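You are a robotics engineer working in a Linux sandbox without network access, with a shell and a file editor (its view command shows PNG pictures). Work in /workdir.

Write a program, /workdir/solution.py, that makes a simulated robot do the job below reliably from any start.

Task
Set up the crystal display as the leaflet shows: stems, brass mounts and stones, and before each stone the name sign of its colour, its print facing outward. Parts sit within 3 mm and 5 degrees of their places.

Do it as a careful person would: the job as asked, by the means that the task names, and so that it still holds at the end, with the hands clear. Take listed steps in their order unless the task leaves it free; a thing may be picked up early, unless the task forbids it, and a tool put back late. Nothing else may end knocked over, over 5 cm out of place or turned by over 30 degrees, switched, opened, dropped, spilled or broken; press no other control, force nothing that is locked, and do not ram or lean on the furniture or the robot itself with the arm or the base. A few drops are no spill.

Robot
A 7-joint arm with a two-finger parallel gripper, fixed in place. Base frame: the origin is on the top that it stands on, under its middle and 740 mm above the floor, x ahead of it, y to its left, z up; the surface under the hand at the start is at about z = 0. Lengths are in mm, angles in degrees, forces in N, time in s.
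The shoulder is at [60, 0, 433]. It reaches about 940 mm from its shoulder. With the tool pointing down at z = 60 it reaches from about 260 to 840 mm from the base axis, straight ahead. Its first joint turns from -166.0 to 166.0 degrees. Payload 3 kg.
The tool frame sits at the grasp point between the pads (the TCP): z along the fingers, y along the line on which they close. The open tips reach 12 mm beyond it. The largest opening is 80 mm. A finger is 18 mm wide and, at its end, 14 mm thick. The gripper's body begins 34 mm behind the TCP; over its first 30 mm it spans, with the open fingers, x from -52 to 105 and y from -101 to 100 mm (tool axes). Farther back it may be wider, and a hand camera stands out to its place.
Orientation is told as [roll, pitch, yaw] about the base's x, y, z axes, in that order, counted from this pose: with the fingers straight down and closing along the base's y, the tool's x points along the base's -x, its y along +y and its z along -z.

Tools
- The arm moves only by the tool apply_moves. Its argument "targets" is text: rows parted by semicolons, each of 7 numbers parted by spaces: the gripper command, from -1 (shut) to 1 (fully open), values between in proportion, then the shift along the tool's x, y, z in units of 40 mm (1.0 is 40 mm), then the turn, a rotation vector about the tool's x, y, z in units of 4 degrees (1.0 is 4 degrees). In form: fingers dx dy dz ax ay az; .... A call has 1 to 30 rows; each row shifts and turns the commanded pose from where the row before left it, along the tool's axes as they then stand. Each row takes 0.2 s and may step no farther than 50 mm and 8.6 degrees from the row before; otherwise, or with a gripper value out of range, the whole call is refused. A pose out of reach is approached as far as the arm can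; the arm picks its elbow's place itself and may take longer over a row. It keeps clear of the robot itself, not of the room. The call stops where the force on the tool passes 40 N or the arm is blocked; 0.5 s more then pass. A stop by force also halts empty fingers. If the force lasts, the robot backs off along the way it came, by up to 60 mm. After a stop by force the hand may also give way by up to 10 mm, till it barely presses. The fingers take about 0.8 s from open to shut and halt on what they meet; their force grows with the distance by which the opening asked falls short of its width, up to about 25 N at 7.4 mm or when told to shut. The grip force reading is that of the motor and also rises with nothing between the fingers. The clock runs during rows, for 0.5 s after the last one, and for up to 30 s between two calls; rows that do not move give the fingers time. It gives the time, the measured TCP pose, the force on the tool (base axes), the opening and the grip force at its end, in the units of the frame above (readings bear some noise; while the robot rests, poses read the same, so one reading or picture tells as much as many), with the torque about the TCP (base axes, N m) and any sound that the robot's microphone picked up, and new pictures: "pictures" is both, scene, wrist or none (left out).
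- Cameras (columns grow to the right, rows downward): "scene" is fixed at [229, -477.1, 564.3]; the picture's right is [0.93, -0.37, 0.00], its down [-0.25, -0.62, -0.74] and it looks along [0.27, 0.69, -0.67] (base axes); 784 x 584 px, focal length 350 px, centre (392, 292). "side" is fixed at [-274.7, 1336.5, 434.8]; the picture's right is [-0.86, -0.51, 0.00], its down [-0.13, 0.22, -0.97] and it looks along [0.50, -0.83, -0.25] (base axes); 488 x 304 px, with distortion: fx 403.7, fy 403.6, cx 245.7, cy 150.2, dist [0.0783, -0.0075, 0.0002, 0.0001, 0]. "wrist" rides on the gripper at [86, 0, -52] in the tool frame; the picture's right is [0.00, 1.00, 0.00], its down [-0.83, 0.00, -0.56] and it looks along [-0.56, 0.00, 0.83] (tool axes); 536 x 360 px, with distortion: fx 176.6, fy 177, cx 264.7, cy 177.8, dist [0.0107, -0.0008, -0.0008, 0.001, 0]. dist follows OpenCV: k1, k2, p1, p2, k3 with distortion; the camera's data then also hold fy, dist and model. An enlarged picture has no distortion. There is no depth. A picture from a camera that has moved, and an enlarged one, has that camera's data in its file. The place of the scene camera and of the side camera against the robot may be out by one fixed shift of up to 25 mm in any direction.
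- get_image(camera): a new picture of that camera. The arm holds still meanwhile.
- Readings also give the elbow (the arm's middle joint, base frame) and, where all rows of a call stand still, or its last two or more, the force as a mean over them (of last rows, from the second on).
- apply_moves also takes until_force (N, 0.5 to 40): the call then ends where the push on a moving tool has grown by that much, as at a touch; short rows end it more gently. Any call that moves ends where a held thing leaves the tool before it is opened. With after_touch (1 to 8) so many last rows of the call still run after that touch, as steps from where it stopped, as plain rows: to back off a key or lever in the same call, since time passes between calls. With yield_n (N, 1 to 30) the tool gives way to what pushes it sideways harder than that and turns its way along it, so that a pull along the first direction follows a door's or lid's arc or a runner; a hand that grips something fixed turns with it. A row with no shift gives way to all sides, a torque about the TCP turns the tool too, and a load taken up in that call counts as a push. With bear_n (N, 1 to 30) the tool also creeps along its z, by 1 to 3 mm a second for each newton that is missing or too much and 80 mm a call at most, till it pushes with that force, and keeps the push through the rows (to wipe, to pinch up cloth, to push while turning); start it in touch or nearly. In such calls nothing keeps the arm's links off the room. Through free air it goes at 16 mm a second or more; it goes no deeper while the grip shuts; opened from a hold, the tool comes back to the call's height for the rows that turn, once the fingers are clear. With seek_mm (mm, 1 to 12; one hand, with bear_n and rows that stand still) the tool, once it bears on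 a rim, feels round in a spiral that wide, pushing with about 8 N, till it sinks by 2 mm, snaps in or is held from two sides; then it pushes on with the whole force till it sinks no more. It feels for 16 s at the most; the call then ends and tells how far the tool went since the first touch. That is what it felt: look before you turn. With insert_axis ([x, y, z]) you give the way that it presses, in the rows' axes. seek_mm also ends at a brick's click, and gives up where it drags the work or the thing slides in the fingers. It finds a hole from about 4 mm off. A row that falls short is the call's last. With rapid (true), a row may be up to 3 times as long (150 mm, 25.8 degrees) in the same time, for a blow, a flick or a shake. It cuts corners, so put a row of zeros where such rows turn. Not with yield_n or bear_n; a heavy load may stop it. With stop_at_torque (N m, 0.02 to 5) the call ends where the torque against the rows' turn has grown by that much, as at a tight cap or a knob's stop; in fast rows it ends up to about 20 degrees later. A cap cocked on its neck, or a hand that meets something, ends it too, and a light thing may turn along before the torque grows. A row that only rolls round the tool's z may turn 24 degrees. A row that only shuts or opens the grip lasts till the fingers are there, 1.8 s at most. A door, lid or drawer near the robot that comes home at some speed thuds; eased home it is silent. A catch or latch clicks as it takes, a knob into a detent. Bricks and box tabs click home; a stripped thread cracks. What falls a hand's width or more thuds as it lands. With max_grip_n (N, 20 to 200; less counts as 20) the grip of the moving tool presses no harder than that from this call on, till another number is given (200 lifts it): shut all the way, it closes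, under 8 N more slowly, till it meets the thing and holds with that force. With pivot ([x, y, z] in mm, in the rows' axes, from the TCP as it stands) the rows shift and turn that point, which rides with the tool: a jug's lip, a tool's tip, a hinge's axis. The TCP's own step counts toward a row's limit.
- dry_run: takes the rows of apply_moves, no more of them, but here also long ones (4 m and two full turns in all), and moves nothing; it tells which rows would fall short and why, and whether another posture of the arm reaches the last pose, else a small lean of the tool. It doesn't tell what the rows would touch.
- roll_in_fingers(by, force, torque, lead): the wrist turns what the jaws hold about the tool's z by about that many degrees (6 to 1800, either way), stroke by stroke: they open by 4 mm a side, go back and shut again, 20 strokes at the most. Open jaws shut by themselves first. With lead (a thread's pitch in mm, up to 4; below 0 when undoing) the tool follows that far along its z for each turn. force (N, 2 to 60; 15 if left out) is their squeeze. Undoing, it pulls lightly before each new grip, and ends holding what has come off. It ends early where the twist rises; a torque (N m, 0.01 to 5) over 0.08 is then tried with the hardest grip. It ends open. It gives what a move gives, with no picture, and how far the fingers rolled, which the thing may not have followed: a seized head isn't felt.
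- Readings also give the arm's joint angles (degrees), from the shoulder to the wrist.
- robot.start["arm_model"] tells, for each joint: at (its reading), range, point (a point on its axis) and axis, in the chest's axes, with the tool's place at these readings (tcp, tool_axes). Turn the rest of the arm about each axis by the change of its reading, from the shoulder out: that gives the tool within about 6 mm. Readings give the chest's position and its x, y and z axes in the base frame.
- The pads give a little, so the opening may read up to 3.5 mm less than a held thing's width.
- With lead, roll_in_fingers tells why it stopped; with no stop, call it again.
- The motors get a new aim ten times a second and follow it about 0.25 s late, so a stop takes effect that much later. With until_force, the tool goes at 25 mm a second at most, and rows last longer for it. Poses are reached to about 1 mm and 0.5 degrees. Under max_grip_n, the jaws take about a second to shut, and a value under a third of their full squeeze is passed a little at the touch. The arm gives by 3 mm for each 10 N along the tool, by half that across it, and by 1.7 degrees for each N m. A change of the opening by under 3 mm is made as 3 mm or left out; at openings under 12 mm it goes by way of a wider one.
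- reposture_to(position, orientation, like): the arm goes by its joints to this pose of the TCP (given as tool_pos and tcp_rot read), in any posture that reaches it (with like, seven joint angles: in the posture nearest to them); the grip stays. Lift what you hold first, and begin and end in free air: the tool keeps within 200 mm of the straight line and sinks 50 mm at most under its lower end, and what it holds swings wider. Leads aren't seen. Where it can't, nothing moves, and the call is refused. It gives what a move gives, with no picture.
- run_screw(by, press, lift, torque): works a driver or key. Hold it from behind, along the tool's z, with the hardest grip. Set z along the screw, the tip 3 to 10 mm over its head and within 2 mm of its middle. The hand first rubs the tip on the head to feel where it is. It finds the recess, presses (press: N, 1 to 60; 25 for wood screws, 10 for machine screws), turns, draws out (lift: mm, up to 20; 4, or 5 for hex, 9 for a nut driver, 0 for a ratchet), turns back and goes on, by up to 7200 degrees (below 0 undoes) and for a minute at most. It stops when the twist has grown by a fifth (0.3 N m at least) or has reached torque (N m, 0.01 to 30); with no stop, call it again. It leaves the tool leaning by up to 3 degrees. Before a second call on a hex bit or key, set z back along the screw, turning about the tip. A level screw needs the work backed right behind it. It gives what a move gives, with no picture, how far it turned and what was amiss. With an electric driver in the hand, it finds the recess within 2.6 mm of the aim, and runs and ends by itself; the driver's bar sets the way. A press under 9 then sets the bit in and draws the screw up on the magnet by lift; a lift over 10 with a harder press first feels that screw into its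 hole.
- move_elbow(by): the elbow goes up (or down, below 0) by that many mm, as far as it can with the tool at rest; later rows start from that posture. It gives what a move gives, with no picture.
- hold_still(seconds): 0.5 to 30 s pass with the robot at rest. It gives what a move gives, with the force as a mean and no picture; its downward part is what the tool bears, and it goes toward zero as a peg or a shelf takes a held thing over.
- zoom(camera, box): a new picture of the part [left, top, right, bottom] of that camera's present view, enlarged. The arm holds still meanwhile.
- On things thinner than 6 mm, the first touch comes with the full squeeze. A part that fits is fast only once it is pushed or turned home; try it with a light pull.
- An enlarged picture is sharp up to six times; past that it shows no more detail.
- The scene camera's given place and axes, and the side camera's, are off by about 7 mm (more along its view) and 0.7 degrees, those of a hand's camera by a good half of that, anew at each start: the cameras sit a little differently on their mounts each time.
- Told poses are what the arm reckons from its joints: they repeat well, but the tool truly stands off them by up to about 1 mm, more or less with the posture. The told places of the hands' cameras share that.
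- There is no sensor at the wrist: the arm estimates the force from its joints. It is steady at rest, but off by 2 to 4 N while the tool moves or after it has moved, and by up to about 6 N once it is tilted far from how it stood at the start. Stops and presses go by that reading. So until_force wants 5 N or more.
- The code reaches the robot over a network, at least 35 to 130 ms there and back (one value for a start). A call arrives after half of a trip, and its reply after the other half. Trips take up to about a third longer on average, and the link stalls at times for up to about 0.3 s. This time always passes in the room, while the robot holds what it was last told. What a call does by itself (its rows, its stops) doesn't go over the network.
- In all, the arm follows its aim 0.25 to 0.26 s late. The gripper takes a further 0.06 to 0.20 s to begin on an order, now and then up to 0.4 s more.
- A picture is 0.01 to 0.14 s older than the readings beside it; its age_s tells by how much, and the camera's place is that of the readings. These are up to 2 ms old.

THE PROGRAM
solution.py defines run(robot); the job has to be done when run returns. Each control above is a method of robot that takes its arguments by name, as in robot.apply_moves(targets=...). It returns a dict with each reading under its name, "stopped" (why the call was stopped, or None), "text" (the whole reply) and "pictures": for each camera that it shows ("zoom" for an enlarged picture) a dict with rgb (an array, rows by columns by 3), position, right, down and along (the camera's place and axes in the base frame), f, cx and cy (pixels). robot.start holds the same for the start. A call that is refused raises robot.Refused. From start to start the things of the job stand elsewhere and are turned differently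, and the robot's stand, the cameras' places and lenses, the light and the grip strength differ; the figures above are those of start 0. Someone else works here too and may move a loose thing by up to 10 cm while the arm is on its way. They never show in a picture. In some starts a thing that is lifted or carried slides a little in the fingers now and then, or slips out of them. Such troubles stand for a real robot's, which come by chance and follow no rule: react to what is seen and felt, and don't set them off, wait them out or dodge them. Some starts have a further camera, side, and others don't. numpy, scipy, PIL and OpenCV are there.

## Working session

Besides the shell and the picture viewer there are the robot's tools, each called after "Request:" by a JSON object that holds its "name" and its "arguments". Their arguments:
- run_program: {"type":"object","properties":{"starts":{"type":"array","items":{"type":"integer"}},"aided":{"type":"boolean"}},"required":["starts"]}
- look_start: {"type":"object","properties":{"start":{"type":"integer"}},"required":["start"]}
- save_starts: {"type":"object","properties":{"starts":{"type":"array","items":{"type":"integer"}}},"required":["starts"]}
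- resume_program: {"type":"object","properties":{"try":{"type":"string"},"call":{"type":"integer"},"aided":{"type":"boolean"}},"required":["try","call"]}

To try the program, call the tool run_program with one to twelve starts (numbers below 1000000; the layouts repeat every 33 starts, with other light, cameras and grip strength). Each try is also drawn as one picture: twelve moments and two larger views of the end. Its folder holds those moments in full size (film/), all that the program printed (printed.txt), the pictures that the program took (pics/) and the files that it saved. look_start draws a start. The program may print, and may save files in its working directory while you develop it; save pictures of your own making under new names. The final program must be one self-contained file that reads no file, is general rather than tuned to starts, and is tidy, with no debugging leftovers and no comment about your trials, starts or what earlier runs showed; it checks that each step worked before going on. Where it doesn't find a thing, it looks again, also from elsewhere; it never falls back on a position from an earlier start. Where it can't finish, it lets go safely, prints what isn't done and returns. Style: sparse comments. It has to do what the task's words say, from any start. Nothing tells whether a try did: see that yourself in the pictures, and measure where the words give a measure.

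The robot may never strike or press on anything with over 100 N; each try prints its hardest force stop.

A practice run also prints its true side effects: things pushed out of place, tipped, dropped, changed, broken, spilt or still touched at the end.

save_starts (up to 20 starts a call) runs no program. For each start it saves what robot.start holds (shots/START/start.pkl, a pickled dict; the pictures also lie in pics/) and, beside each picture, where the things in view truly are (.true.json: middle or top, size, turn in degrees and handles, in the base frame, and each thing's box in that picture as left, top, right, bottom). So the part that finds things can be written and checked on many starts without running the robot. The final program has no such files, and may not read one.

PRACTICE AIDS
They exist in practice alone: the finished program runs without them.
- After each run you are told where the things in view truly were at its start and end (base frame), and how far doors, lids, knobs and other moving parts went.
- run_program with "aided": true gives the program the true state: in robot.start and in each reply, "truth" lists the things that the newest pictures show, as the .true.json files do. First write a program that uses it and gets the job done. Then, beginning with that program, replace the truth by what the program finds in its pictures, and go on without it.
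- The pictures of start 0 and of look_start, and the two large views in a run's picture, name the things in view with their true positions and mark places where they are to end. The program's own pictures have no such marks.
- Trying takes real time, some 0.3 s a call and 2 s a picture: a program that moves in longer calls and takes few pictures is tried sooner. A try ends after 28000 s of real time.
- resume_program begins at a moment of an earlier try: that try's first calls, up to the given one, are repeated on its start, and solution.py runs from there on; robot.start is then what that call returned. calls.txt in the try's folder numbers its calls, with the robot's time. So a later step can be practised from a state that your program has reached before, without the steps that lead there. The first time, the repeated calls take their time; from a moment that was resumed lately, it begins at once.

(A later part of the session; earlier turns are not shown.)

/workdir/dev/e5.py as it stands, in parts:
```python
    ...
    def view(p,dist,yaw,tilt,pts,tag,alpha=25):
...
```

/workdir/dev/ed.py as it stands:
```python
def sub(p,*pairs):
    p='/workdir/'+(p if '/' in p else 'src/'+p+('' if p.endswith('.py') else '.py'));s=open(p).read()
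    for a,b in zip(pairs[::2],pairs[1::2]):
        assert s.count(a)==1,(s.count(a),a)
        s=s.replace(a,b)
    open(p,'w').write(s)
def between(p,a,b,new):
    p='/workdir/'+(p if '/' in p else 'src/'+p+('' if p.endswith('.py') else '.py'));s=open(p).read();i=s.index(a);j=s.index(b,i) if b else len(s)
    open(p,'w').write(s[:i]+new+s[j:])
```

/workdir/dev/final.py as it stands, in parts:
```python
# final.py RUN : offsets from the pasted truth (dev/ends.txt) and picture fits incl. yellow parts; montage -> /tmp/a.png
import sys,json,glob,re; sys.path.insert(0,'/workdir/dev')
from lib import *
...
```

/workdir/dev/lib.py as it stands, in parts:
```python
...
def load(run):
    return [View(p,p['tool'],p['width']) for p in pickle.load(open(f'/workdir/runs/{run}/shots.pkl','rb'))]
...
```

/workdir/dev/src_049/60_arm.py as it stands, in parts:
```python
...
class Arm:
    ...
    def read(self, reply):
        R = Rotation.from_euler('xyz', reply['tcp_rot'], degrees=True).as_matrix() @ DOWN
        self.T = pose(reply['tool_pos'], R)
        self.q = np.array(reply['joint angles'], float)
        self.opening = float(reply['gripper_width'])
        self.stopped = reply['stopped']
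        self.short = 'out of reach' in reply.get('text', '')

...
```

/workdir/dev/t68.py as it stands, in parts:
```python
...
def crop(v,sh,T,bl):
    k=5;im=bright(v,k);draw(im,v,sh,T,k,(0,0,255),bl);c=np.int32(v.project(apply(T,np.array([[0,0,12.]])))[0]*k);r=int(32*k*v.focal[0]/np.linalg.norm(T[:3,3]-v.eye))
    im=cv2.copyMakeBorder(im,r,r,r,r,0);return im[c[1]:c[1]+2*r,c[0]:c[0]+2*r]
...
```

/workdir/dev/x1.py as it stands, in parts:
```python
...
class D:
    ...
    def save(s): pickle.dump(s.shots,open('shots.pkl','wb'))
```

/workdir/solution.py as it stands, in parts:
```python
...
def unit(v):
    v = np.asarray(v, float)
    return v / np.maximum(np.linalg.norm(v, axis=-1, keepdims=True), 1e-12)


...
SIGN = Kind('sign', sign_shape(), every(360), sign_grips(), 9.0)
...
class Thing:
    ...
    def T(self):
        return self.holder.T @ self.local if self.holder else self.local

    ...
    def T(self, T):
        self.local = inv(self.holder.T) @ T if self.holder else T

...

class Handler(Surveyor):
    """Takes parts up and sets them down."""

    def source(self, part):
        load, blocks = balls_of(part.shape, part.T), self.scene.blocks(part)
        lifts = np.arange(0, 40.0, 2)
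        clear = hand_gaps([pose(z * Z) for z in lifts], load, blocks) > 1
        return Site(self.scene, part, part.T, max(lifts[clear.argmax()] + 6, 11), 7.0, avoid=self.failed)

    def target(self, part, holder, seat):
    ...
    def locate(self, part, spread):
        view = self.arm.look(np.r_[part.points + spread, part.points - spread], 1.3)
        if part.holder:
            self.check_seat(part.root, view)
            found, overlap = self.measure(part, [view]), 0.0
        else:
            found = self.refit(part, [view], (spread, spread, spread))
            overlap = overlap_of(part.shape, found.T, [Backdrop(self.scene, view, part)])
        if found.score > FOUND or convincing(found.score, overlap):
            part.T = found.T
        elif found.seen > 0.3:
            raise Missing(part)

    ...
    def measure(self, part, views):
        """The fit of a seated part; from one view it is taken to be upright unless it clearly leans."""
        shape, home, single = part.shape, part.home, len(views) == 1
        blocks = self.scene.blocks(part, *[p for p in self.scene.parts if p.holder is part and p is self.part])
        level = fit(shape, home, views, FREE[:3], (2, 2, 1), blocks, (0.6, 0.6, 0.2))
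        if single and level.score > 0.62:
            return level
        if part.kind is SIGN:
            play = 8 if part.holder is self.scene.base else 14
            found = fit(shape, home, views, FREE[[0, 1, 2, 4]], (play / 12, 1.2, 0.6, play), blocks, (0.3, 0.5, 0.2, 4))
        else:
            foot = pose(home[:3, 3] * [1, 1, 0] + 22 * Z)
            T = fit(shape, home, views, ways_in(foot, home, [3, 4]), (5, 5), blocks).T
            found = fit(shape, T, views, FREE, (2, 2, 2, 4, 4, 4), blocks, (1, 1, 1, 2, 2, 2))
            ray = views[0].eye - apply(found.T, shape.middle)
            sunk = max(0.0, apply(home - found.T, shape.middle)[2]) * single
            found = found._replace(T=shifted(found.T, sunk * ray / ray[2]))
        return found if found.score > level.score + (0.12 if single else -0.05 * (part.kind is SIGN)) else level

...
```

Request:
{"name": "run_program", "arguments": {"starts": [26,27,28,29,30,31,32]}}

```text
start 26: the program ran to its end; ended at 1136 s after 761 calls; force stops 0; side effects: none; picture: runs/050_start26/film.png
truly, at the start (base frame, mm): short brass stem middle [324.0, 258.0, 42.0], turned -35.0 degrees; brass mount middle [123.0, 297.0, 13.0], turned -136.0 degrees; purple amethyst stone middle [497.0, -236.0, 33.0], turned 77.0 degrees; purple name sign middle [606.0, -112.0, 28.0], turned -42.0 degrees; medium brass stem middle [242.0, 315.0, 57.0], turned -35.0 degrees; brass mount middle [295.0, -87.0, 13.0], turned 124.0 degrees; pink rose quartz stone middle [663.0, -211.0, 22.0], turned -20.0 degrees; pink name sign middle [660.0, -52.0, 28.0], turned -42.0 degrees; long brass stem middle [201.0, 343.0, 72.0], turned -35.0 degrees; brass mount middle [65.0, 349.0, 13.0], turned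 -47.0 degrees; green malachite stone middle [735.0, -125.0, 29.0], turned -171.0 degrees; green name sign middle [553.0, -171.0, 28.0], turned -42.0 degrees; medium brass stem middle [365.0, 229.0, 57.0], turned -35.0 degrees; brass mount middle [412.0, 374.0, 13.0], turned -123.0 degrees; blue lapis stone middle [634.0, -355.0, 35.0], turned 162.0 degrees; blue name sign middle [633.0, -82.0, 28.0], turned -42.0 degrees
truly, at the end (base frame, mm): short brass stem middle [496.0, -74.0, 44.0], turned -134.0 degrees; brass mount middle [365.0, 56.0, 104.0], turned 141.0 degrees; purple amethyst stone middle [322.0, 99.0, 114.0], turned 135.0 degrees; purple name sign middle [284.0, 64.0, 40.0], turned -45.0 degrees; medium brass stem middle [365.0, 57.0, 59.0], turned -105.0 degrees; brass mount middle [321.0, 100.0, 74.0], turned 169.0 degrees; pink rose quartz stone middle [365.0, 55.0, 133.0], turned 41.0 degrees; pink name sign middle [328.0, 20.0, 40.0], turned -45.0 degrees; long brass stem middle [409.0, 12.0, 74.0], turned -105.0 degrees; brass mount middle [453.0, -31.0, 105.0], turned -120.0 degrees; green malachite stone middle [409.0, 12.0, 170.0], turned -160.0 degrees; green name sign middle [372.0, -24.0, 40.0], turned -45.0 degrees; medium brass stem middle [453.0, -31.0, 59.0], turned -75.0 degrees; brass mount middle [496.0, -74.0, 75.0], turned 174.0 degrees; blue lapis stone middle [454.0, -31.0, 147.0], turned -135.0 degrees; blue name sign middle [416.0, -68.0, 40.0], turned -45.0 degrees
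Trouble: the yellow stone is not where it was

start 27: the program ran to its end; ended at 1533 s after 1006 calls; force stops 1, the hardest at 40 N; side effects: none; picture: runs/050_start27/film.png
truly, at the start (base frame, mm): short brass stem middle [406.0, 584.0, 42.0], turned -99.0 degrees; brass mount middle [158.0, 314.0, 13.0], turned 148.0 degrees; purple amethyst stone middle [299.0, -165.0, 33.0], turned -23.0 degrees; purple name sign middle [243.0, 50.0, 28.0], turned -90.0 degrees; medium brass stem middle [422.0, 683.0, 57.0], turned -99.0 degrees; brass mount middle [387.0, 448.0, 13.0], turned -167.0 degrees; pink rose quartz stone middle [165.0, 204.0, 22.0], turned -72.0 degrees; pink name sign middle [323.0, 50.0, 28.0], turned -90.0 degrees; long brass stem middle [430.0, 732.0, 72.0], turned -99.0 degrees; brass mount middle [244.0, 645.0, 13.0], turned 91.0 degrees; green malachite stone middle [373.0, -78.0, 29.0], turned 159.0 degrees; green name sign middle [163.0, 50.0, 28.0], turned -90.0 degrees; medium brass stem middle [398.0, 535.0, 57.0], turned -99.0 degrees; brass mount middle [409.0, 296.0, 13.0], turned -46.0 degrees; blue lapis stone middle [373.0, -159.0, 35.0], turned 128.0 degrees; blue name sign middle [283.0, 50.0, 28.0], turned -90.0 degrees
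truly, at the end (base frame, mm): short brass stem middle [298.0, 147.0, 44.0], turned -15.0 degrees; brass mount middle [298.0, 332.0, 104.0], turned 162.0 degrees; purple amethyst stone middle [299.0, 394.0, 114.0], turned 30.0 degrees; purple name sign middle [246.0, 394.0, 40.0], turned -90.0 degrees; medium brass stem middle [298.0, 332.0, 59.0], turned -120.0 degrees; brass mount middle [298.0, 393.0, 74.0], turned 178.0 degrees; pink rose quartz stone middle [297.0, 332.0, 133.0], turned -71.0 degrees; pink name sign middle [246.0, 332.0, 40.0], turned -90.0 degrees; long brass stem middle [298.0, 270.0, 74.0], turned 60.0 degrees; brass mount middle [298.0, 270.0, 134.0], turned 61.0 degrees; green malachite stone middle [298.0, 271.0, 170.0], turned -139.0 degrees; green name sign middle [246.0, 270.0, 40.0], turned -90.0 degrees; medium brass stem middle [298.0, 208.0, 59.0], turned -91.0 degrees; brass mount middle [298.0, 146.0, 75.0], turned -51.0 degrees; blue lapis stone middle [297.0, 208.0, 147.0], turned -180.0 degrees; blue name sign middle [246.0, 208.0, 40.0], turned -90.0 degrees
Trouble: the yellow sign is not where it was
Trouble: the yellow sign is not where it was
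Trouble: the yellow sign is not where it was

start 28: the program ran to its end; ended at 1282 s after 855 calls; force stops 0; side effects: none; picture: runs/050_start28/film.png
truly, at the start (base frame, mm): short brass stem middle [676.0, 166.0, 42.0], turned -135.0 degrees; brass mount middle [595.0, 60.0, 13.0], turned 85.0 degrees; purple amethyst stone middle [302.0, -279.0, 33.0], turned -1.0 degrees; purple name sign middle [216.0, -144.0, 28.0], turned -157.0 degrees; medium brass stem middle [746.0, 237.0, 57.0], turned -135.0 degrees; brass mount middle [617.0, 308.0, 13.0], turned -149.0 degrees; pink rose quartz stone middle [-28.0, -151.0, 22.0], turned -42.0 degrees; pink name sign middle [248.0, -218.0, 28.0], turned -157.0 degrees; long brass stem middle [781.0, 273.0, 72.0], turned -135.0 degrees; brass mount middle [623.0, 441.0, 13.0], turned -36.0 degrees; green malachite stone middle [185.0, -294.0, 29.0], turned -125.0 degrees; green name sign middle [184.0, -71.0, 28.0], turned -157.0 degrees; medium brass stem middle [641.0, 131.0, 57.0], turned -135.0 degrees; brass mount middle [549.0, 271.0, 13.0], turned 43.0 degrees; blue lapis stone middle [430.0, -108.0, 35.0], turned -154.0 degrees; blue name sign middle [232.0, -181.0, 28.0], turned -157.0 degrees
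truly, at the end (base frame, mm): short brass stem middle [313.0, -37.0, 44.0], turned 30.0 degrees; brass mount middle [489.0, 138.0, 74.0], turned 84.0 degrees; purple amethyst stone middle [489.0, 138.0, 114.0], turned 45.0 degrees; purple name sign middle [453.0, 175.0, 40.0], turned -135.0 degrees; medium brass stem middle [445.0, 94.0, 59.0], turned -150.0 degrees; brass mount middle [445.0, 94.0, 104.0], turned -175.0 degrees; pink rose quartz stone middle [446.0, 94.0, 133.0], turned 52.0 degrees; pink name sign middle [408.0, 131.0, 40.0], turned -135.0 degrees; long brass stem middle [401.0, 51.0, 74.0], turned 60.0 degrees; brass mount middle [357.0, 7.0, 105.0], turned 99.0 degrees; green malachite stone middle [402.0, 50.0, 170.0], turned -47.0 degrees; green name sign middle [365.0, 87.0, 40.0], turned -135.0 degrees; medium brass stem middle [358.0, 7.0, 59.0], turned 45.0 degrees; brass mount middle [314.0, -37.0, 75.0], turned -32.0 degrees; blue lapis stone middle [358.0, 6.0, 147.0], turned -135.0 degrees; blue name sign middle [321.0, 44.0, 40.0], turned -135.0 degrees
Trouble: the mount is not where it was
Trouble: things have been moved
Trouble: the green stone is not where it was

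start 29: the program ran to its end; ended at 1110 s after 753 calls; force stops 0; side effects: none; picture: runs/050_start29/film.png
truly, at the start (base frame, mm): short brass stem middle [316.0, 306.0, 42.0], turned -44.0 degrees; brass mount middle [186.0, 16.0, 13.0], turned -24.0 degrees; purple amethyst stone middle [738.0, -172.0, 33.0], turned -155.0 degrees; purple name sign middle [597.0, -118.0, 28.0], turned -35.0 degrees; medium brass stem middle [245.0, 376.0, 57.0], turned -44.0 degrees; brass mount middle [151.0, 487.0, 13.0], turned -79.0 degrees; pink rose quartz stone middle [796.0, -283.0, 22.0], turned -157.0 degrees; pink name sign middle [643.0, -52.0, 28.0], turned -35.0 degrees; long brass stem middle [209.0, 411.0, 72.0], turned -44.0 degrees; brass mount middle [241.0, 241.0, 13.0], turned 108.0 degrees; green malachite stone middle [661.0, -352.0, 29.0], turned -16.0 degrees; green name sign middle [551.0, -183.0, 28.0], turned -35.0 degrees; medium brass stem middle [352.0, 271.0, 57.0], turned -44.0 degrees; brass mount middle [260.0, -52.0, 13.0], turned 169.0 degrees; blue lapis stone middle [515.0, -302.0, 35.0], turned 147.0 degrees; blue name sign middle [620.0, -85.0, 28.0], turned -35.0 degrees
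truly, at the end (base frame, mm): short brass stem middle [461.0, -39.0, 44.0], turned -135.0 degrees; brass mount middle [417.0, 4.0, 105.0], turned 36.0 degrees; purple amethyst stone middle [286.0, 135.0, 114.0], turned -45.0 degrees; purple name sign middle [249.0, 99.0, 40.0], turned -45.0 degrees; medium brass stem middle [330.0, 92.0, 59.0], turned -45.0 degrees; brass mount middle [374.0, 49.0, 134.0], turned -155.0 degrees; pink rose quartz stone middle [331.0, 91.0, 133.0], turned 51.0 degrees; pink name sign middle [292.0, 55.0, 40.0], turned -45.0 degrees; long brass stem middle [373.0, 48.0, 74.0], turned -106.0 degrees; brass mount middle [286.0, 135.0, 74.0], turned 92.0 degrees; green malachite stone middle [374.0, 49.0, 170.0], turned 14.0 degrees; green name sign middle [336.0, 11.0, 40.0], turned -45.0 degrees; medium brass stem middle [417.0, 4.0, 59.0], turned -45.0 degrees; brass mount middle [461.0, -39.0, 75.0], turned 153.0 degrees; blue lapis stone middle [418.0, 5.0, 147.0], turned -135.0 degrees; blue name sign middle [381.0, -33.0, 40.0], turned -45.0 degrees

start 30: the program ran to its end; ended at 1310 s after 825 calls; force stops 0; side effects: none; picture: runs/050_start30/film.png
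truly, at the start (base frame, mm): short brass stem middle [361.0, 232.0, 42.0], turned -89.0 degrees; brass mount middle [238.0, 193.0, 13.0], turned -74.0 degrees; purple amethyst stone middle [357.0, -475.0, 33.0], turned 50.0 degrees; purple name sign middle [311.0, -315.0, 28.0], turned -80.0 degrees; medium brass stem middle [360.0, 332.0, 57.0], turned -89.0 degrees; brass mount middle [567.0, 324.0, 13.0], turned -110.0 degrees; pink rose quartz stone middle [89.0, -283.0, 22.0], turned 71.0 degrees; pink name sign middle [390.0, -301.0, 28.0], turned -80.0 degrees; long brass stem middle [359.0, 382.0, 72.0], turned -89.0 degrees; brass mount middle [218.0, 316.0, 13.0], turned 42.0 degrees; green malachite stone middle [407.0, -114.0, 29.0], turned -170.0 degrees; green name sign middle [232.0, -329.0, 28.0], turned -80.0 degrees; medium brass stem middle [362.0, 182.0, 57.0], turned -89.0 degrees; brass mount middle [437.0, 347.0, 13.0], turned -2.0 degrees; blue lapis stone middle [121.0, -381.0, 35.0], turned -41.0 degrees; blue name sign middle [350.0, -308.0, 28.0], turned -80.0 degrees
truly, at the end (base frame, mm): short brass stem middle [298.0, -154.0, 44.0], turned -120.0 degrees; brass mount middle [298.0, 94.0, 74.0], turned -91.0 degrees; purple amethyst stone middle [298.0, 94.0, 114.0], turned 150.0 degrees; purple name sign middle [246.0, 94.0, 40.0], turned -90.0 degrees; medium brass stem middle [298.0, 32.0, 59.0], turned -75.0 degrees; brass mount middle [298.0, -92.0, 105.0], turned 85.0 degrees; pink rose quartz stone middle [298.0, 32.0, 133.0], turned -139.0 degrees; pink name sign middle [246.0, 32.0, 40.0], turned -90.0 degrees; long brass stem middle [298.0, -30.0, 74.0], turned -120.0 degrees; brass mount middle [298.0, -154.0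, 75.0], turned -32.0 degrees; green malachite stone middle [297.0, -29.0, 170.0], turned -140.0 degrees; green name sign middle [246.0, -30.0, 40.0], turned -90.0 degrees; medium brass stem middle [298.0, -92.0, 59.0], turned -149.0 degrees; brass mount middle [298.0, 32.0, 104.0], turned -17.0 degrees; blue lapis stone middle [299.0, -93.0, 147.0], turned 0.0 degrees; blue name sign middle [246.0, -92.0, 40.0], turned -90.0 degrees
Trouble: the mount is not where it was

start 31: the program ran to its end; ended at 1195 s after 784 calls; force stops 1, the hardest at 40 N; side effects: none; picture: runs/050_start31/film.png
truly, at the start (base frame, mm): short brass stem middle [280.0, 257.0, 42.0], turned -44.0 degrees; brass mount middle [295.0, 364.0, 13.0], turned 23.0 degrees; purple amethyst stone middle [807.0, -223.0, 33.0], turned -38.0 degrees; purple name sign middle [670.0, -182.0, 28.0], turned -45.0 degrees; medium brass stem middle [207.0, 326.0, 57.0], turned -44.0 degrees; brass mount middle [391.0, 189.0, 13.0], turned 51.0 degrees; pink rose quartz stone middle [404.0, -301.0, 22.0], turned 34.0 degrees; pink name sign middle [726.0, -125.0, 28.0], turned -45.0 degrees; long brass stem middle [171.0, 361.0, 72.0], turned -44.0 degrees; brass mount middle [178.0, 107.0, 13.0], turned -32.0 degrees; green malachite stone middle [622.0, -56.0, 29.0], turned -149.0 degrees; green name sign middle [614.0, -239.0, 28.0], turned -45.0 degrees; medium brass stem middle [316.0, 222.0, 57.0], turned -44.0 degrees; brass mount middle [133.0, 240.0, 13.0], turned 142.0 degrees; blue lapis stone middle [529.0, -377.0, 35.0], turned -172.0 degrees; blue name sign middle [698.0, -154.0, 28.0], turned -45.0 degrees
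truly, at the end (base frame, mm): short brass stem middle [532.0, -110.0, 44.0], turned -165.0 degrees; brass mount middle [445.0, -23.0, 134.0], turned -38.0 degrees; purple amethyst stone middle [357.0, 65.0, 114.0], turned 135.0 degrees; purple name sign middle [319.0, 28.0, 40.0], turned -45.0 degrees; medium brass stem middle [400.0, 21.0, 59.0], turned -30.0 degrees; brass mount middle [356.0, 65.0, 74.0], turned 35.0 degrees; pink rose quartz stone middle [399.0, 21.0, 133.0], turned 120.0 degrees; pink name sign middle [364.0, -16.0, 40.0], turned -45.0 degrees; long brass stem middle [445.0, -23.0, 74.0], turned -120.0 degrees; brass mount middle [400.0, 21.0, 105.0], turned -2.0 degrees; green malachite stone middle [445.0, -23.0, 170.0], turned -117.0 degrees; green name sign middle [407.0, -59.0, 40.0], turned -45.0 degrees; medium brass stem middle [487.0, -66.0, 59.0], turned -90.0 degrees; brass mount middle [488.0, -66.0, 105.0], turned 67.0 degrees; blue lapis stone middle [487.0, -66.0, 147.0], turned -135.0 degrees; blue name sign middle [451.0, -103.0, 40.0], turned -45.0 degrees
Trouble: the pink stone is not where it was

start 32: the program ran to its end; ended at 1196 s after 771 calls; force stops 0; side effects: none; picture: runs/050_start32/film.png
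truly, at the start (base frame, mm): short brass stem middle [415.0, 526.0, 42.0], turned -90.0 degrees; brass mount middle [419.0, 405.0, 13.0], turned -7.0 degrees; purple amethyst stone middle [415.0, 161.0, 33.0], turned -69.0 degrees; purple name sign middle [268.0, 33.0, 28.0], turned -104.0 degrees; medium brass stem middle [414.0, 626.0, 57.0], turned -90.0 degrees; brass mount middle [521.0, 571.0, 13.0], turned -73.0 degrees; pink rose quartz stone middle [266.0, -94.0, 22.0], turned -101.0 degrees; pink name sign middle [346.0, 14.0, 28.0], turned -104.0 degrees; long brass stem middle [414.0, 676.0, 72.0], turned -90.0 degrees; brass mount middle [335.0, 678.0, 13.0], turned 12.0 degrees; green malachite stone middle [394.0, 306.0, 29.0], turned -153.0 degrees; green name sign middle [190.0, 52.0, 28.0], turned -104.0 degrees; medium brass stem middle [415.0, 476.0, 57.0], turned -90.0 degrees; brass mount middle [277.0, 759.0, 13.0], turned 55.0 degrees; blue lapis stone middle [482.0, -63.0, 35.0], turned 161.0 degrees; blue name sign middle [307.0, 24.0, 28.0], turned -104.0 degrees
truly, at the end (base frame, mm): short brass stem middle [298.0, 146.0, 44.0], turned 90.0 degrees; brass mount middle [298.0, 394.0, 74.0], turned -7.0 degrees; purple amethyst stone middle [298.0, 395.0, 114.0], turned -30.0 degrees; purple name sign middle [246.0, 394.0, 40.0], turned -90.0 degrees; medium brass stem middle [298.0, 332.0, 59.0], turned 75.0 degrees; brass mount middle [298.0, 146.0, 75.0], turned -177.0 degrees; pink rose quartz stone middle [298.0, 333.0, 133.0], turned -40.0 degrees; pink name sign middle [246.0, 332.0, 40.0], turned -90.0 degrees; long brass stem middle [298.0, 270.0, 74.0], turned -104.0 degrees; brass mount middle [298.0, 332.0, 104.0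], turned -3.0 degrees; green malachite stone middle [297.0, 271.0, 170.0], turned -121.0 degrees; green name sign middle [246.0, 270.0, 40.0], turned -90.0 degrees; medium brass stem middle [298.0, 208.0, 59.0], turned 15.0 degrees; brass mount middle [298.0, 270.0, 134.0], turned -155.0 degrees; blue lapis stone middle [297.0, 209.0, 147.0], turned -90.0 degrees; blue name sign middle [246.0, 208.0, 40.0], turned -90.0 degrees
```

```bash
cd /workdir && cat >> dev/ends.txt <<'EOF'
050_start26 -45 284 64 328 20 372 -24 416 -68 | 496 -74 365 57 409 12 453 -31 | 322 99 365 55 409 12 454 -31
050_start27 -90 246 394 246 332 246 270 246 208 | 298 147 298 332 298 270 298 208 | 299 394 297 332 298 271 297 208
050_start28 -135 453 175 408 131 365 87 321 44 | 313 -37 445 94 401 51 358 7 | 489 138 446 94 402 50 358 6
050_start29 -45 249 99 292 55 336 11 381 -33 | 461 -39 330 92 373 48 417 4 | 286 135 331 91 374 49 418 5
050_start30 -90 246 94 246 32 246 -30 246 -92 | 298 -154 298 32 298 -30 298 -92 | 298 94 298 32 297 -29 299 -93
050_start31 -45 319 28 364 -16 407 -59 451 -103 | 532 -110 400 21 445 -23 487 -66 | 357 65 399 21 445 -23 487 -66
050_start32 -90 246 394 246 332 246 270 246 208 | 298 146 298 332 298 270 298 208 | 298 395 298 333 297 271 297 209
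EOF
cd dev && python final.py 050
```

```text
050_start26 truth: signs/stems <=0.9 stones [1.8 1.7 0.9 1.4] | pics(6, +0 later): sign lean [0.1 0.5 0.8 0.5 0.4] yellow sign 0.4mm 0.8deg s0.59 stone 0.2mm 0.4deg s0.71
050_start27 truth: signs/stems <=0.9 stones [1.1 1.  0.9 1. ] | pics(6, +4 later): sign lean [0.5 0.5 0.7 0.2 0.3] yellow sign 0.2mm 0.7deg s0.59 stone 1.2mm 0.4deg s0.49
050_start28 truth: signs/stems <=0.7 stones [0.3 0.7 0.9 1.1] | pics(6, +0 later): sign lean [0.6 0.9 0.5 1.1 0.3] yellow sign 0.5mm 0.5deg s0.69 stone 0.9mm 0.4deg s0.73
050_start29 truth: signs/stems <=0.7 stones [0.8 1.8 1.2 1.2] | pics(6, +0 later): sign lean [0.2 1.  0.3 0.5 0.1] yellow sign 0.4mm 0.3deg s0.72 stone 0.8mm 0.3deg s0.71
050_start30 truth: signs/stems <=0.0 stones [0.  0.  1.4 1.4] | pics(7, +10 later): sign lean [0.4 0.3 0.5 0.6 0.4] yellow sign 0.2mm 0.5deg s0.76 stone 1.3mm 0.6deg s0.70
050_start31 truth: signs/stems <=1.1 stones [0.9 1.  1.1 1. ] | pics(6, +4 later): sign lean [0.9 0.5 1.3 0.6 0.4] yellow sign 0.3mm 1.3deg s0.62 stone 1.2mm 0.1deg s0.75
050_start32 truth: signs/stems <=0.0 stones [1.  1.  1.4 1.4] | pics(6, +0 later): sign lean [0.4 0.4 0.7 1.2 0.9] yellow sign 0.6mm 0.7deg s0.63 stone 0.6mm 0.3deg s0.57
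```

View /tmp/a.png

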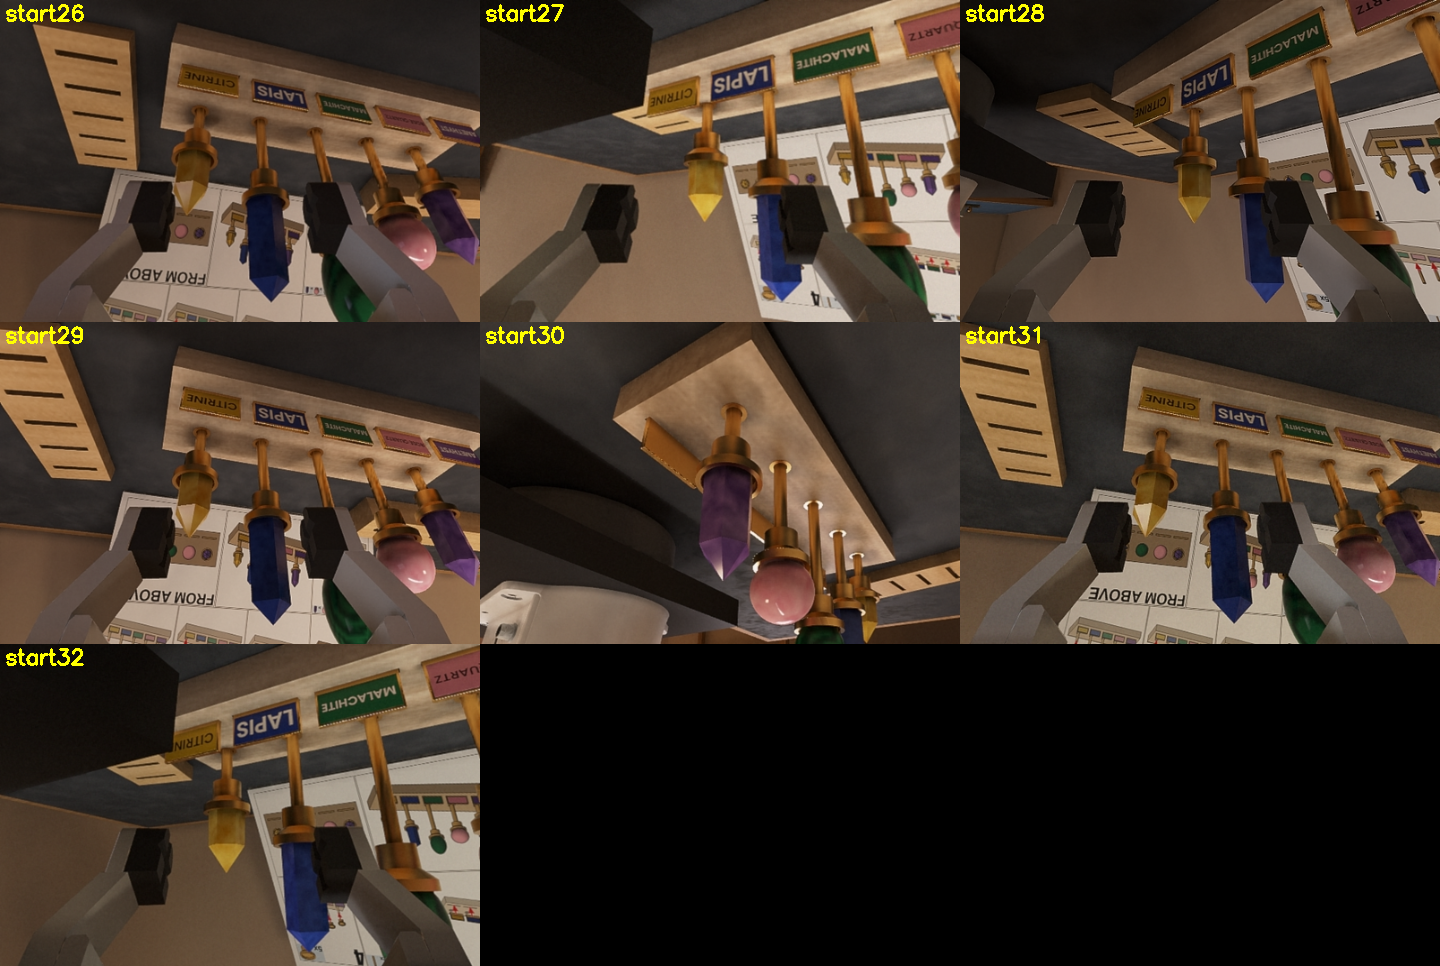

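```bash
cd /workdir; cat runs/049_*/calls.txt runs/050_*/calls.txt | cut -d' ' -f4- | sort | uniq -c | head; python - <<'EOF'
import re,glob,json,numpy as np,cv2
from PIL import Image
for d in sorted(glob.glob('/workdir/runs/049_*')+glob.glob('/workdir/runs/050_*')):
    if 'Trouble' not in open(d+'/printed.txt').read(): continue
    calls=[l.split() for l in open(d+'/calls.txt') if l[0].isdigit()]
    k=''.join({'zoom':'z','get_image':'g','reposture_to':'r'}.get(c[3],'m') for c in calls);first=k.index('m')
    for m in re.finditer(r'r+g(r+z){3}',k[first:]):
        a=first+m.start();print(d[-2:],calls[a][0],calls[a][1],k[max(a-26,0):a],'|',m.group())
d='/workdir/runs/050_start30';c=np.array([246,-154,45.]);found=[]
for f in glob.glob(d+'/pics/*.json'):
    p=json.load(open(f));n=int(f.split('/')[-1].split('_')[0]);r=c-p['position'];q=np.array([r@p[k] for k in('right','down','along')])
    if q[2]<=0 or n<300: continue
    uv=q[:2]/q[2]*p['f']+[p['cx'],p['cy']];w,h=Image.open(f[:-4]+'png').size
    if 30<uv[0]<w-30 and 30<uv[1]<h-30: found.append((r[0]/np.linalg.norm(r)*p['f']/q[2],n,f,uv,p['f']/q[2]))
ims=[]
for s,n,f,uv,sc in sorted(found,key=lambda x:-x[0])[:2]:
    r=50*sc;ims.append(np.array(Image.open(f[:-4]+'png').convert('RGB').crop((*(uv-r),*(uv+r))).resize((330,330),Image.BICUBIC)));print(n,s)
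ims.append(np.array(Image.open(sorted(glob.glob(d+'/film/*'))[-1]).convert('RGB').resize((528,330))))
Image.fromarray(np.hstack(ims)).save('/tmp/a.png')
EOF
```

```text
   5570 apply_moves
    413 get_image
   2385 reposture_to
   2113 zoom
21 662 1047.9 mmmmmmmmmzmrrrgzmzmmmmmmmm | rrgrzrrzrz
22 707 1023.9 rrrzmzmmmmmmmmmmmzmrrrgzmz | rgrzrrzrrz
25 490 706.1 mmmmrzmzmmmmmmmmzmrrrrgzmz | rgrzrzrz
28 525 784.3 mzmmmmmmmzmrrrgzmzmmmmmmmm | rgrrzrrzrz
28 779 1161.4 rgzmzmmmmmmmmmmzmrrrgmrrgz | rrrgrzrrzrz
30 432 676.0 mzmmmmrzmzmmmmmmmzmrrrgzmz | rgrzrrzrrz
31 614 953.4 mmrzmzmmmmmmmmmmmmzmrrgzmz | rrrgrzrrzrz
816 2.1162534988463575
720 0.44569726718054886
```

View /tmp/a.png

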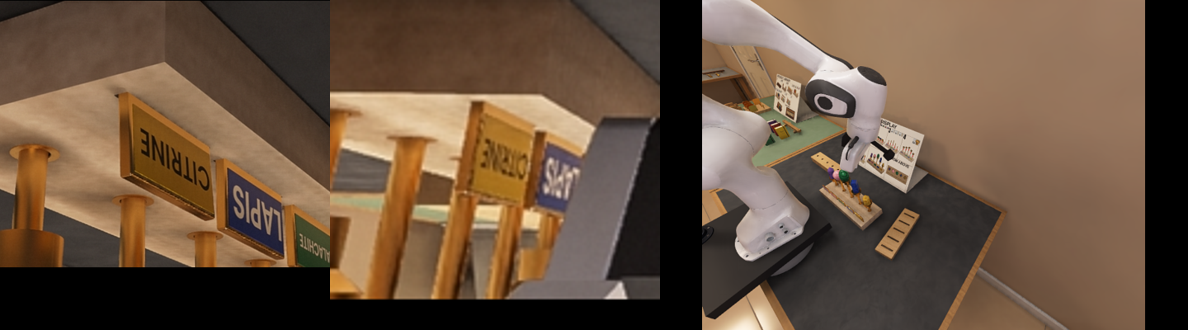

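```bash
cd /workdir; cmp solution.py dev/clean_049.py && echo "solution.py = tested file"; python - <<'EOF'
import re
for s in (26,27):
    d='/workdir/runs/050_start%d'%s
    calls=[l.split() for l in open(d+'/calls.txt') if l[0].isdigit()]
    k=''.join({'zoom':'z','get_image':'g','reposture_to':'r'}.get(c[3],'m') for c in calls);first=k.index('m')
    for m in re.finditer(r'g([rm]*r[rm]*z){3}',k[first:]):
        a=first+m.start();print(s,calls[a][0],calls[a][1],k[max(a-40,0):a],'|',m.group())
EOF
ls runs/050_start27/pics | grep wrist.png | tr '\n' ' ' | sed 's/_wrist.png//g'; echo; ls runs/050_start26/pics | grep wrist.png | tr '\n' ' ' | sed 's/_wrist.png//g'
```

```text
solution.py = tested file
000 003 006 008 010 012 015 017 037 097 1053 126 168 242 272 301 342 379 422 443 484 548 581 614 641 678 705 733 759 788 817 850 879 908 935 962 979 998 
000 003 006 008 010 013 015 017 036 080 127 173 213 262 321 352 376 407 433 460 493 522 548 579 605 640 671 703 731 766 
```

```bash
cd /workdir && python - <<'EOF'
import re
for s,lo,hi in ((26,545,700),(27,185,470)):
    d='/workdir/runs/050_start%d'%s
    calls=[l.split() for l in open(d+'/calls.txt') if l[0].isdigit()]
    k=''.join({'zoom':'z','get_image':'\n[%s]g'%c[0],'reposture_to':'r'}.get(c[3],'m') for c in calls[lo:hi])
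    print(s,re.sub(r'm{3,}',lambda m:'m%d'%len(m.group()),k))
EOF
```

```text
26 m5zmrr
[555]gzmzm4rrrzmzmmzmrzmzm7zmrrr
[589]gzmzm5rmrzrrzrrzrrzrrzrzmrr
[619]gzmzm7rrrzmzm10zmrr
[650]gzmzm5rrrzmzm7zmrrr
[677]gzmzm4rrrzmzmmzmmzm4
27 rzrrrrzrrrrzrrzrrzrzmr
[208]gzmzrrzrrrrzrrrrzrrzrrzrzmr
[235]gzmzrrzrrrrzrrrrzrrzrrzrzmr
[262]gzmzm5rrrzmzm15zrrzmrrrr
[301]gzmzm5rrrrrrrzmzm8zrrrzmrr
[336]gzmzm4rzmzm9zmmzmzm7zrrzmrr
[377]gzmzm10rzmrrr
[397]gzmzm4rrrrrzmzm15zrrrzmrr
[436]gzmzm6rzmzm9zmmzmzm6
```

```bash
cd /workdir && python - <<'EOF'
import glob,numpy as np,cv2
from PIL import Image
def pics(run):
    d='/workdir/runs/'+run
    calls=[l.split() for l in open(d+'/calls.txt') if l[0].isdigit()]
    ids=[(int(c[0]),c[3]) for c in calls if c[3] in('zoom','get_image')]
    fs=sorted((f for f in glob.glob(d+'/pics/*.png') if not f.split('/')[-1].startswith('000')),key=lambda f:int(f.split('/')[-1].split('_')[0]))
    return ids,fs[:len(ids)]
rows=[]
for run,g,offs in (('050_start27',208,(1,2,3,6)),('050_start26',589,(2,3,4,8)),('049_start21',648,(2,3,4,5)),('050_start31',609,(1,2,4,5))):
    ids,fs=pics(run);i=min((k for k,x in enumerate(ids) if x[1]=='get_image'),key=lambda k:abs(ids[k][0]-g))
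    rows.append(np.hstack([cv2.putText(np.array(Image.open(fs[i+o]).convert('RGB').resize((330,222))),'%s #%d'%(run[-2:],ids[i+o][0]),(4,18),0,.6,(255,255,0),2) for o in offs]))
Image.fromarray(np.vstack(rows)).save('/tmp/a.png')
EOF
python - <<'EOF'
import re
d='/workdir/runs/050_start27'
calls=[l.split() for l in open(d+'/calls.txt') if l[0].isdigit()]
k=''.join({'zoom':'z','get_image':'\n[%s]g'%c[0],'reposture_to':'r'}.get(c[3],'m') for c in calls[80:210])
print(re.sub(r'm{3,}',lambda m:'m%d'%len(m.group()),k))
EOF
```

```text
zm6rzm6zmrrrrr
[103]gzmzm5rrrrzmzm12zrrrzmrrr
[140]gzmzm6rzmzmmzmrrzmzm13zrrrzrzrrzrzrrrrzrrrrzrrzrrzrzmr
[208]gzm
```

View /tmp/a.png

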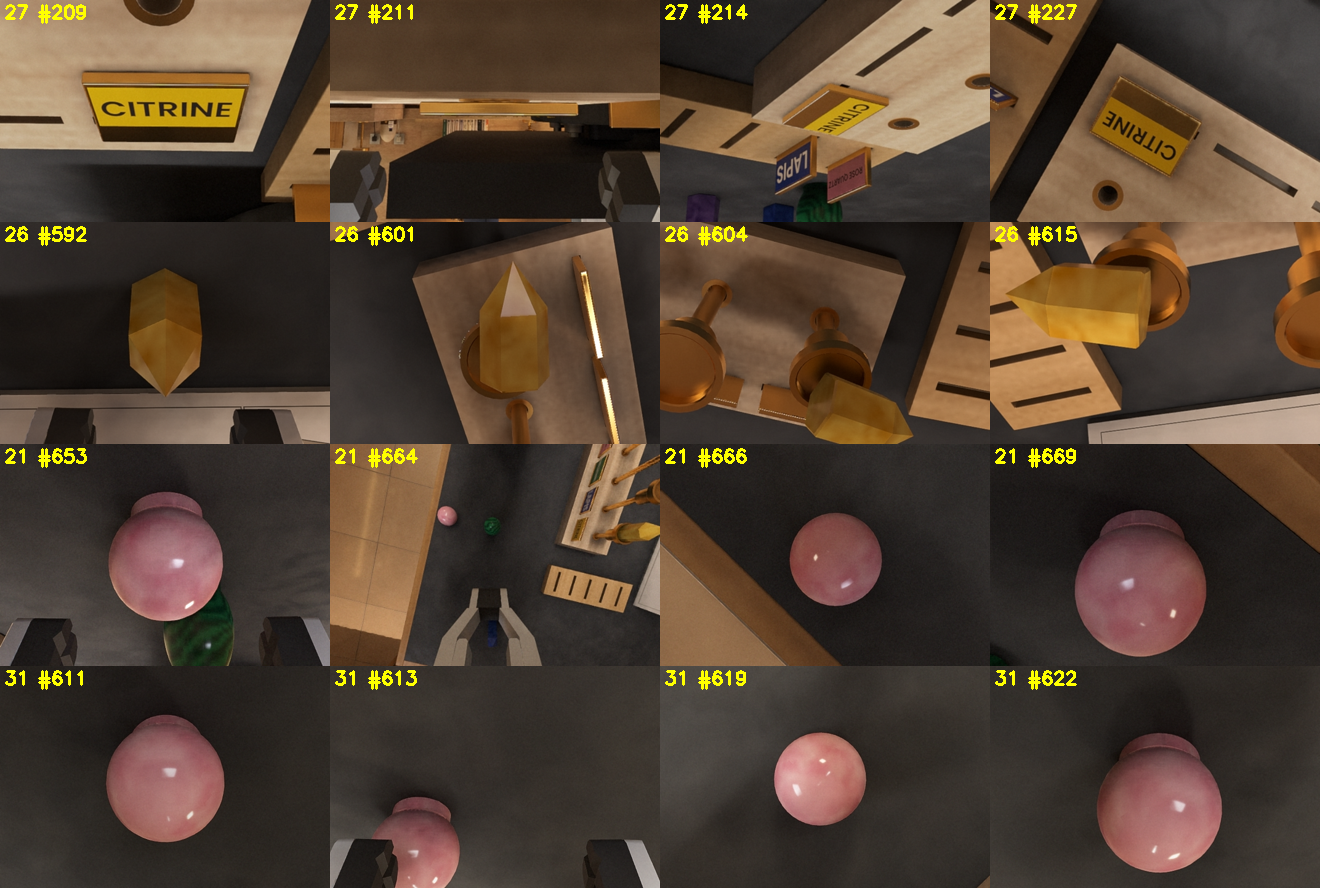

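```bash
cd /workdir && cat > /tmp/ed3.py <<'EOF'
import sys; sys.path.insert(0,'/workdir/dev')
from ed import *
sub('80_build',
"""            found, overlap = self.measure(part, [view]), 0.0
        else:
""",
"""            found, overlap = self.measure(part, [view]), 0.0
        elif seen_edge_on(part, view):
            return
        else:
""",
"""        if part.kind is SIGN:
            views = [v for v in views if abs(unit(part.middle - v.eye) @ part.T[:3, 0]) > 0.22] or views
""",
"""        views = [v for v in views if not seen_edge_on(part, v)] or views
""",
"""class Handler(Surveyor):
""",
"""def seen_edge_on(part, view):
    return part.kind is SIGN and abs(unit(part.middle - view.eye) @ part.T[:3, 0]) < 0.22


class Handler(Surveyor):
""")
EOF
python /tmp/ed3.py && cat src/*.py > solution.py && python dev/lint.py | head -1 && cp solution.py dev/clean_051.py && diff dev/clean_049.py solution.py
```

```text
undefined set()
2201a2202,2205
> def seen_edge_on(part, view):
>     return part.kind is SIGN and abs(unit(part.middle - view.eye) @ part.T[:3, 0]) < 0.22
> 
> 
2233a2238,2239
>         elif seen_edge_on(part, view):
>             return
2513,2514c2519
<         if part.kind is SIGN:
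<             views = [v for v in views if abs(unit(part.middle - v.eye) @ part.T[:3, 0]) > 0.22] or views
---
>         views = [v for v in views if not seen_edge_on(part, v)] or views
```

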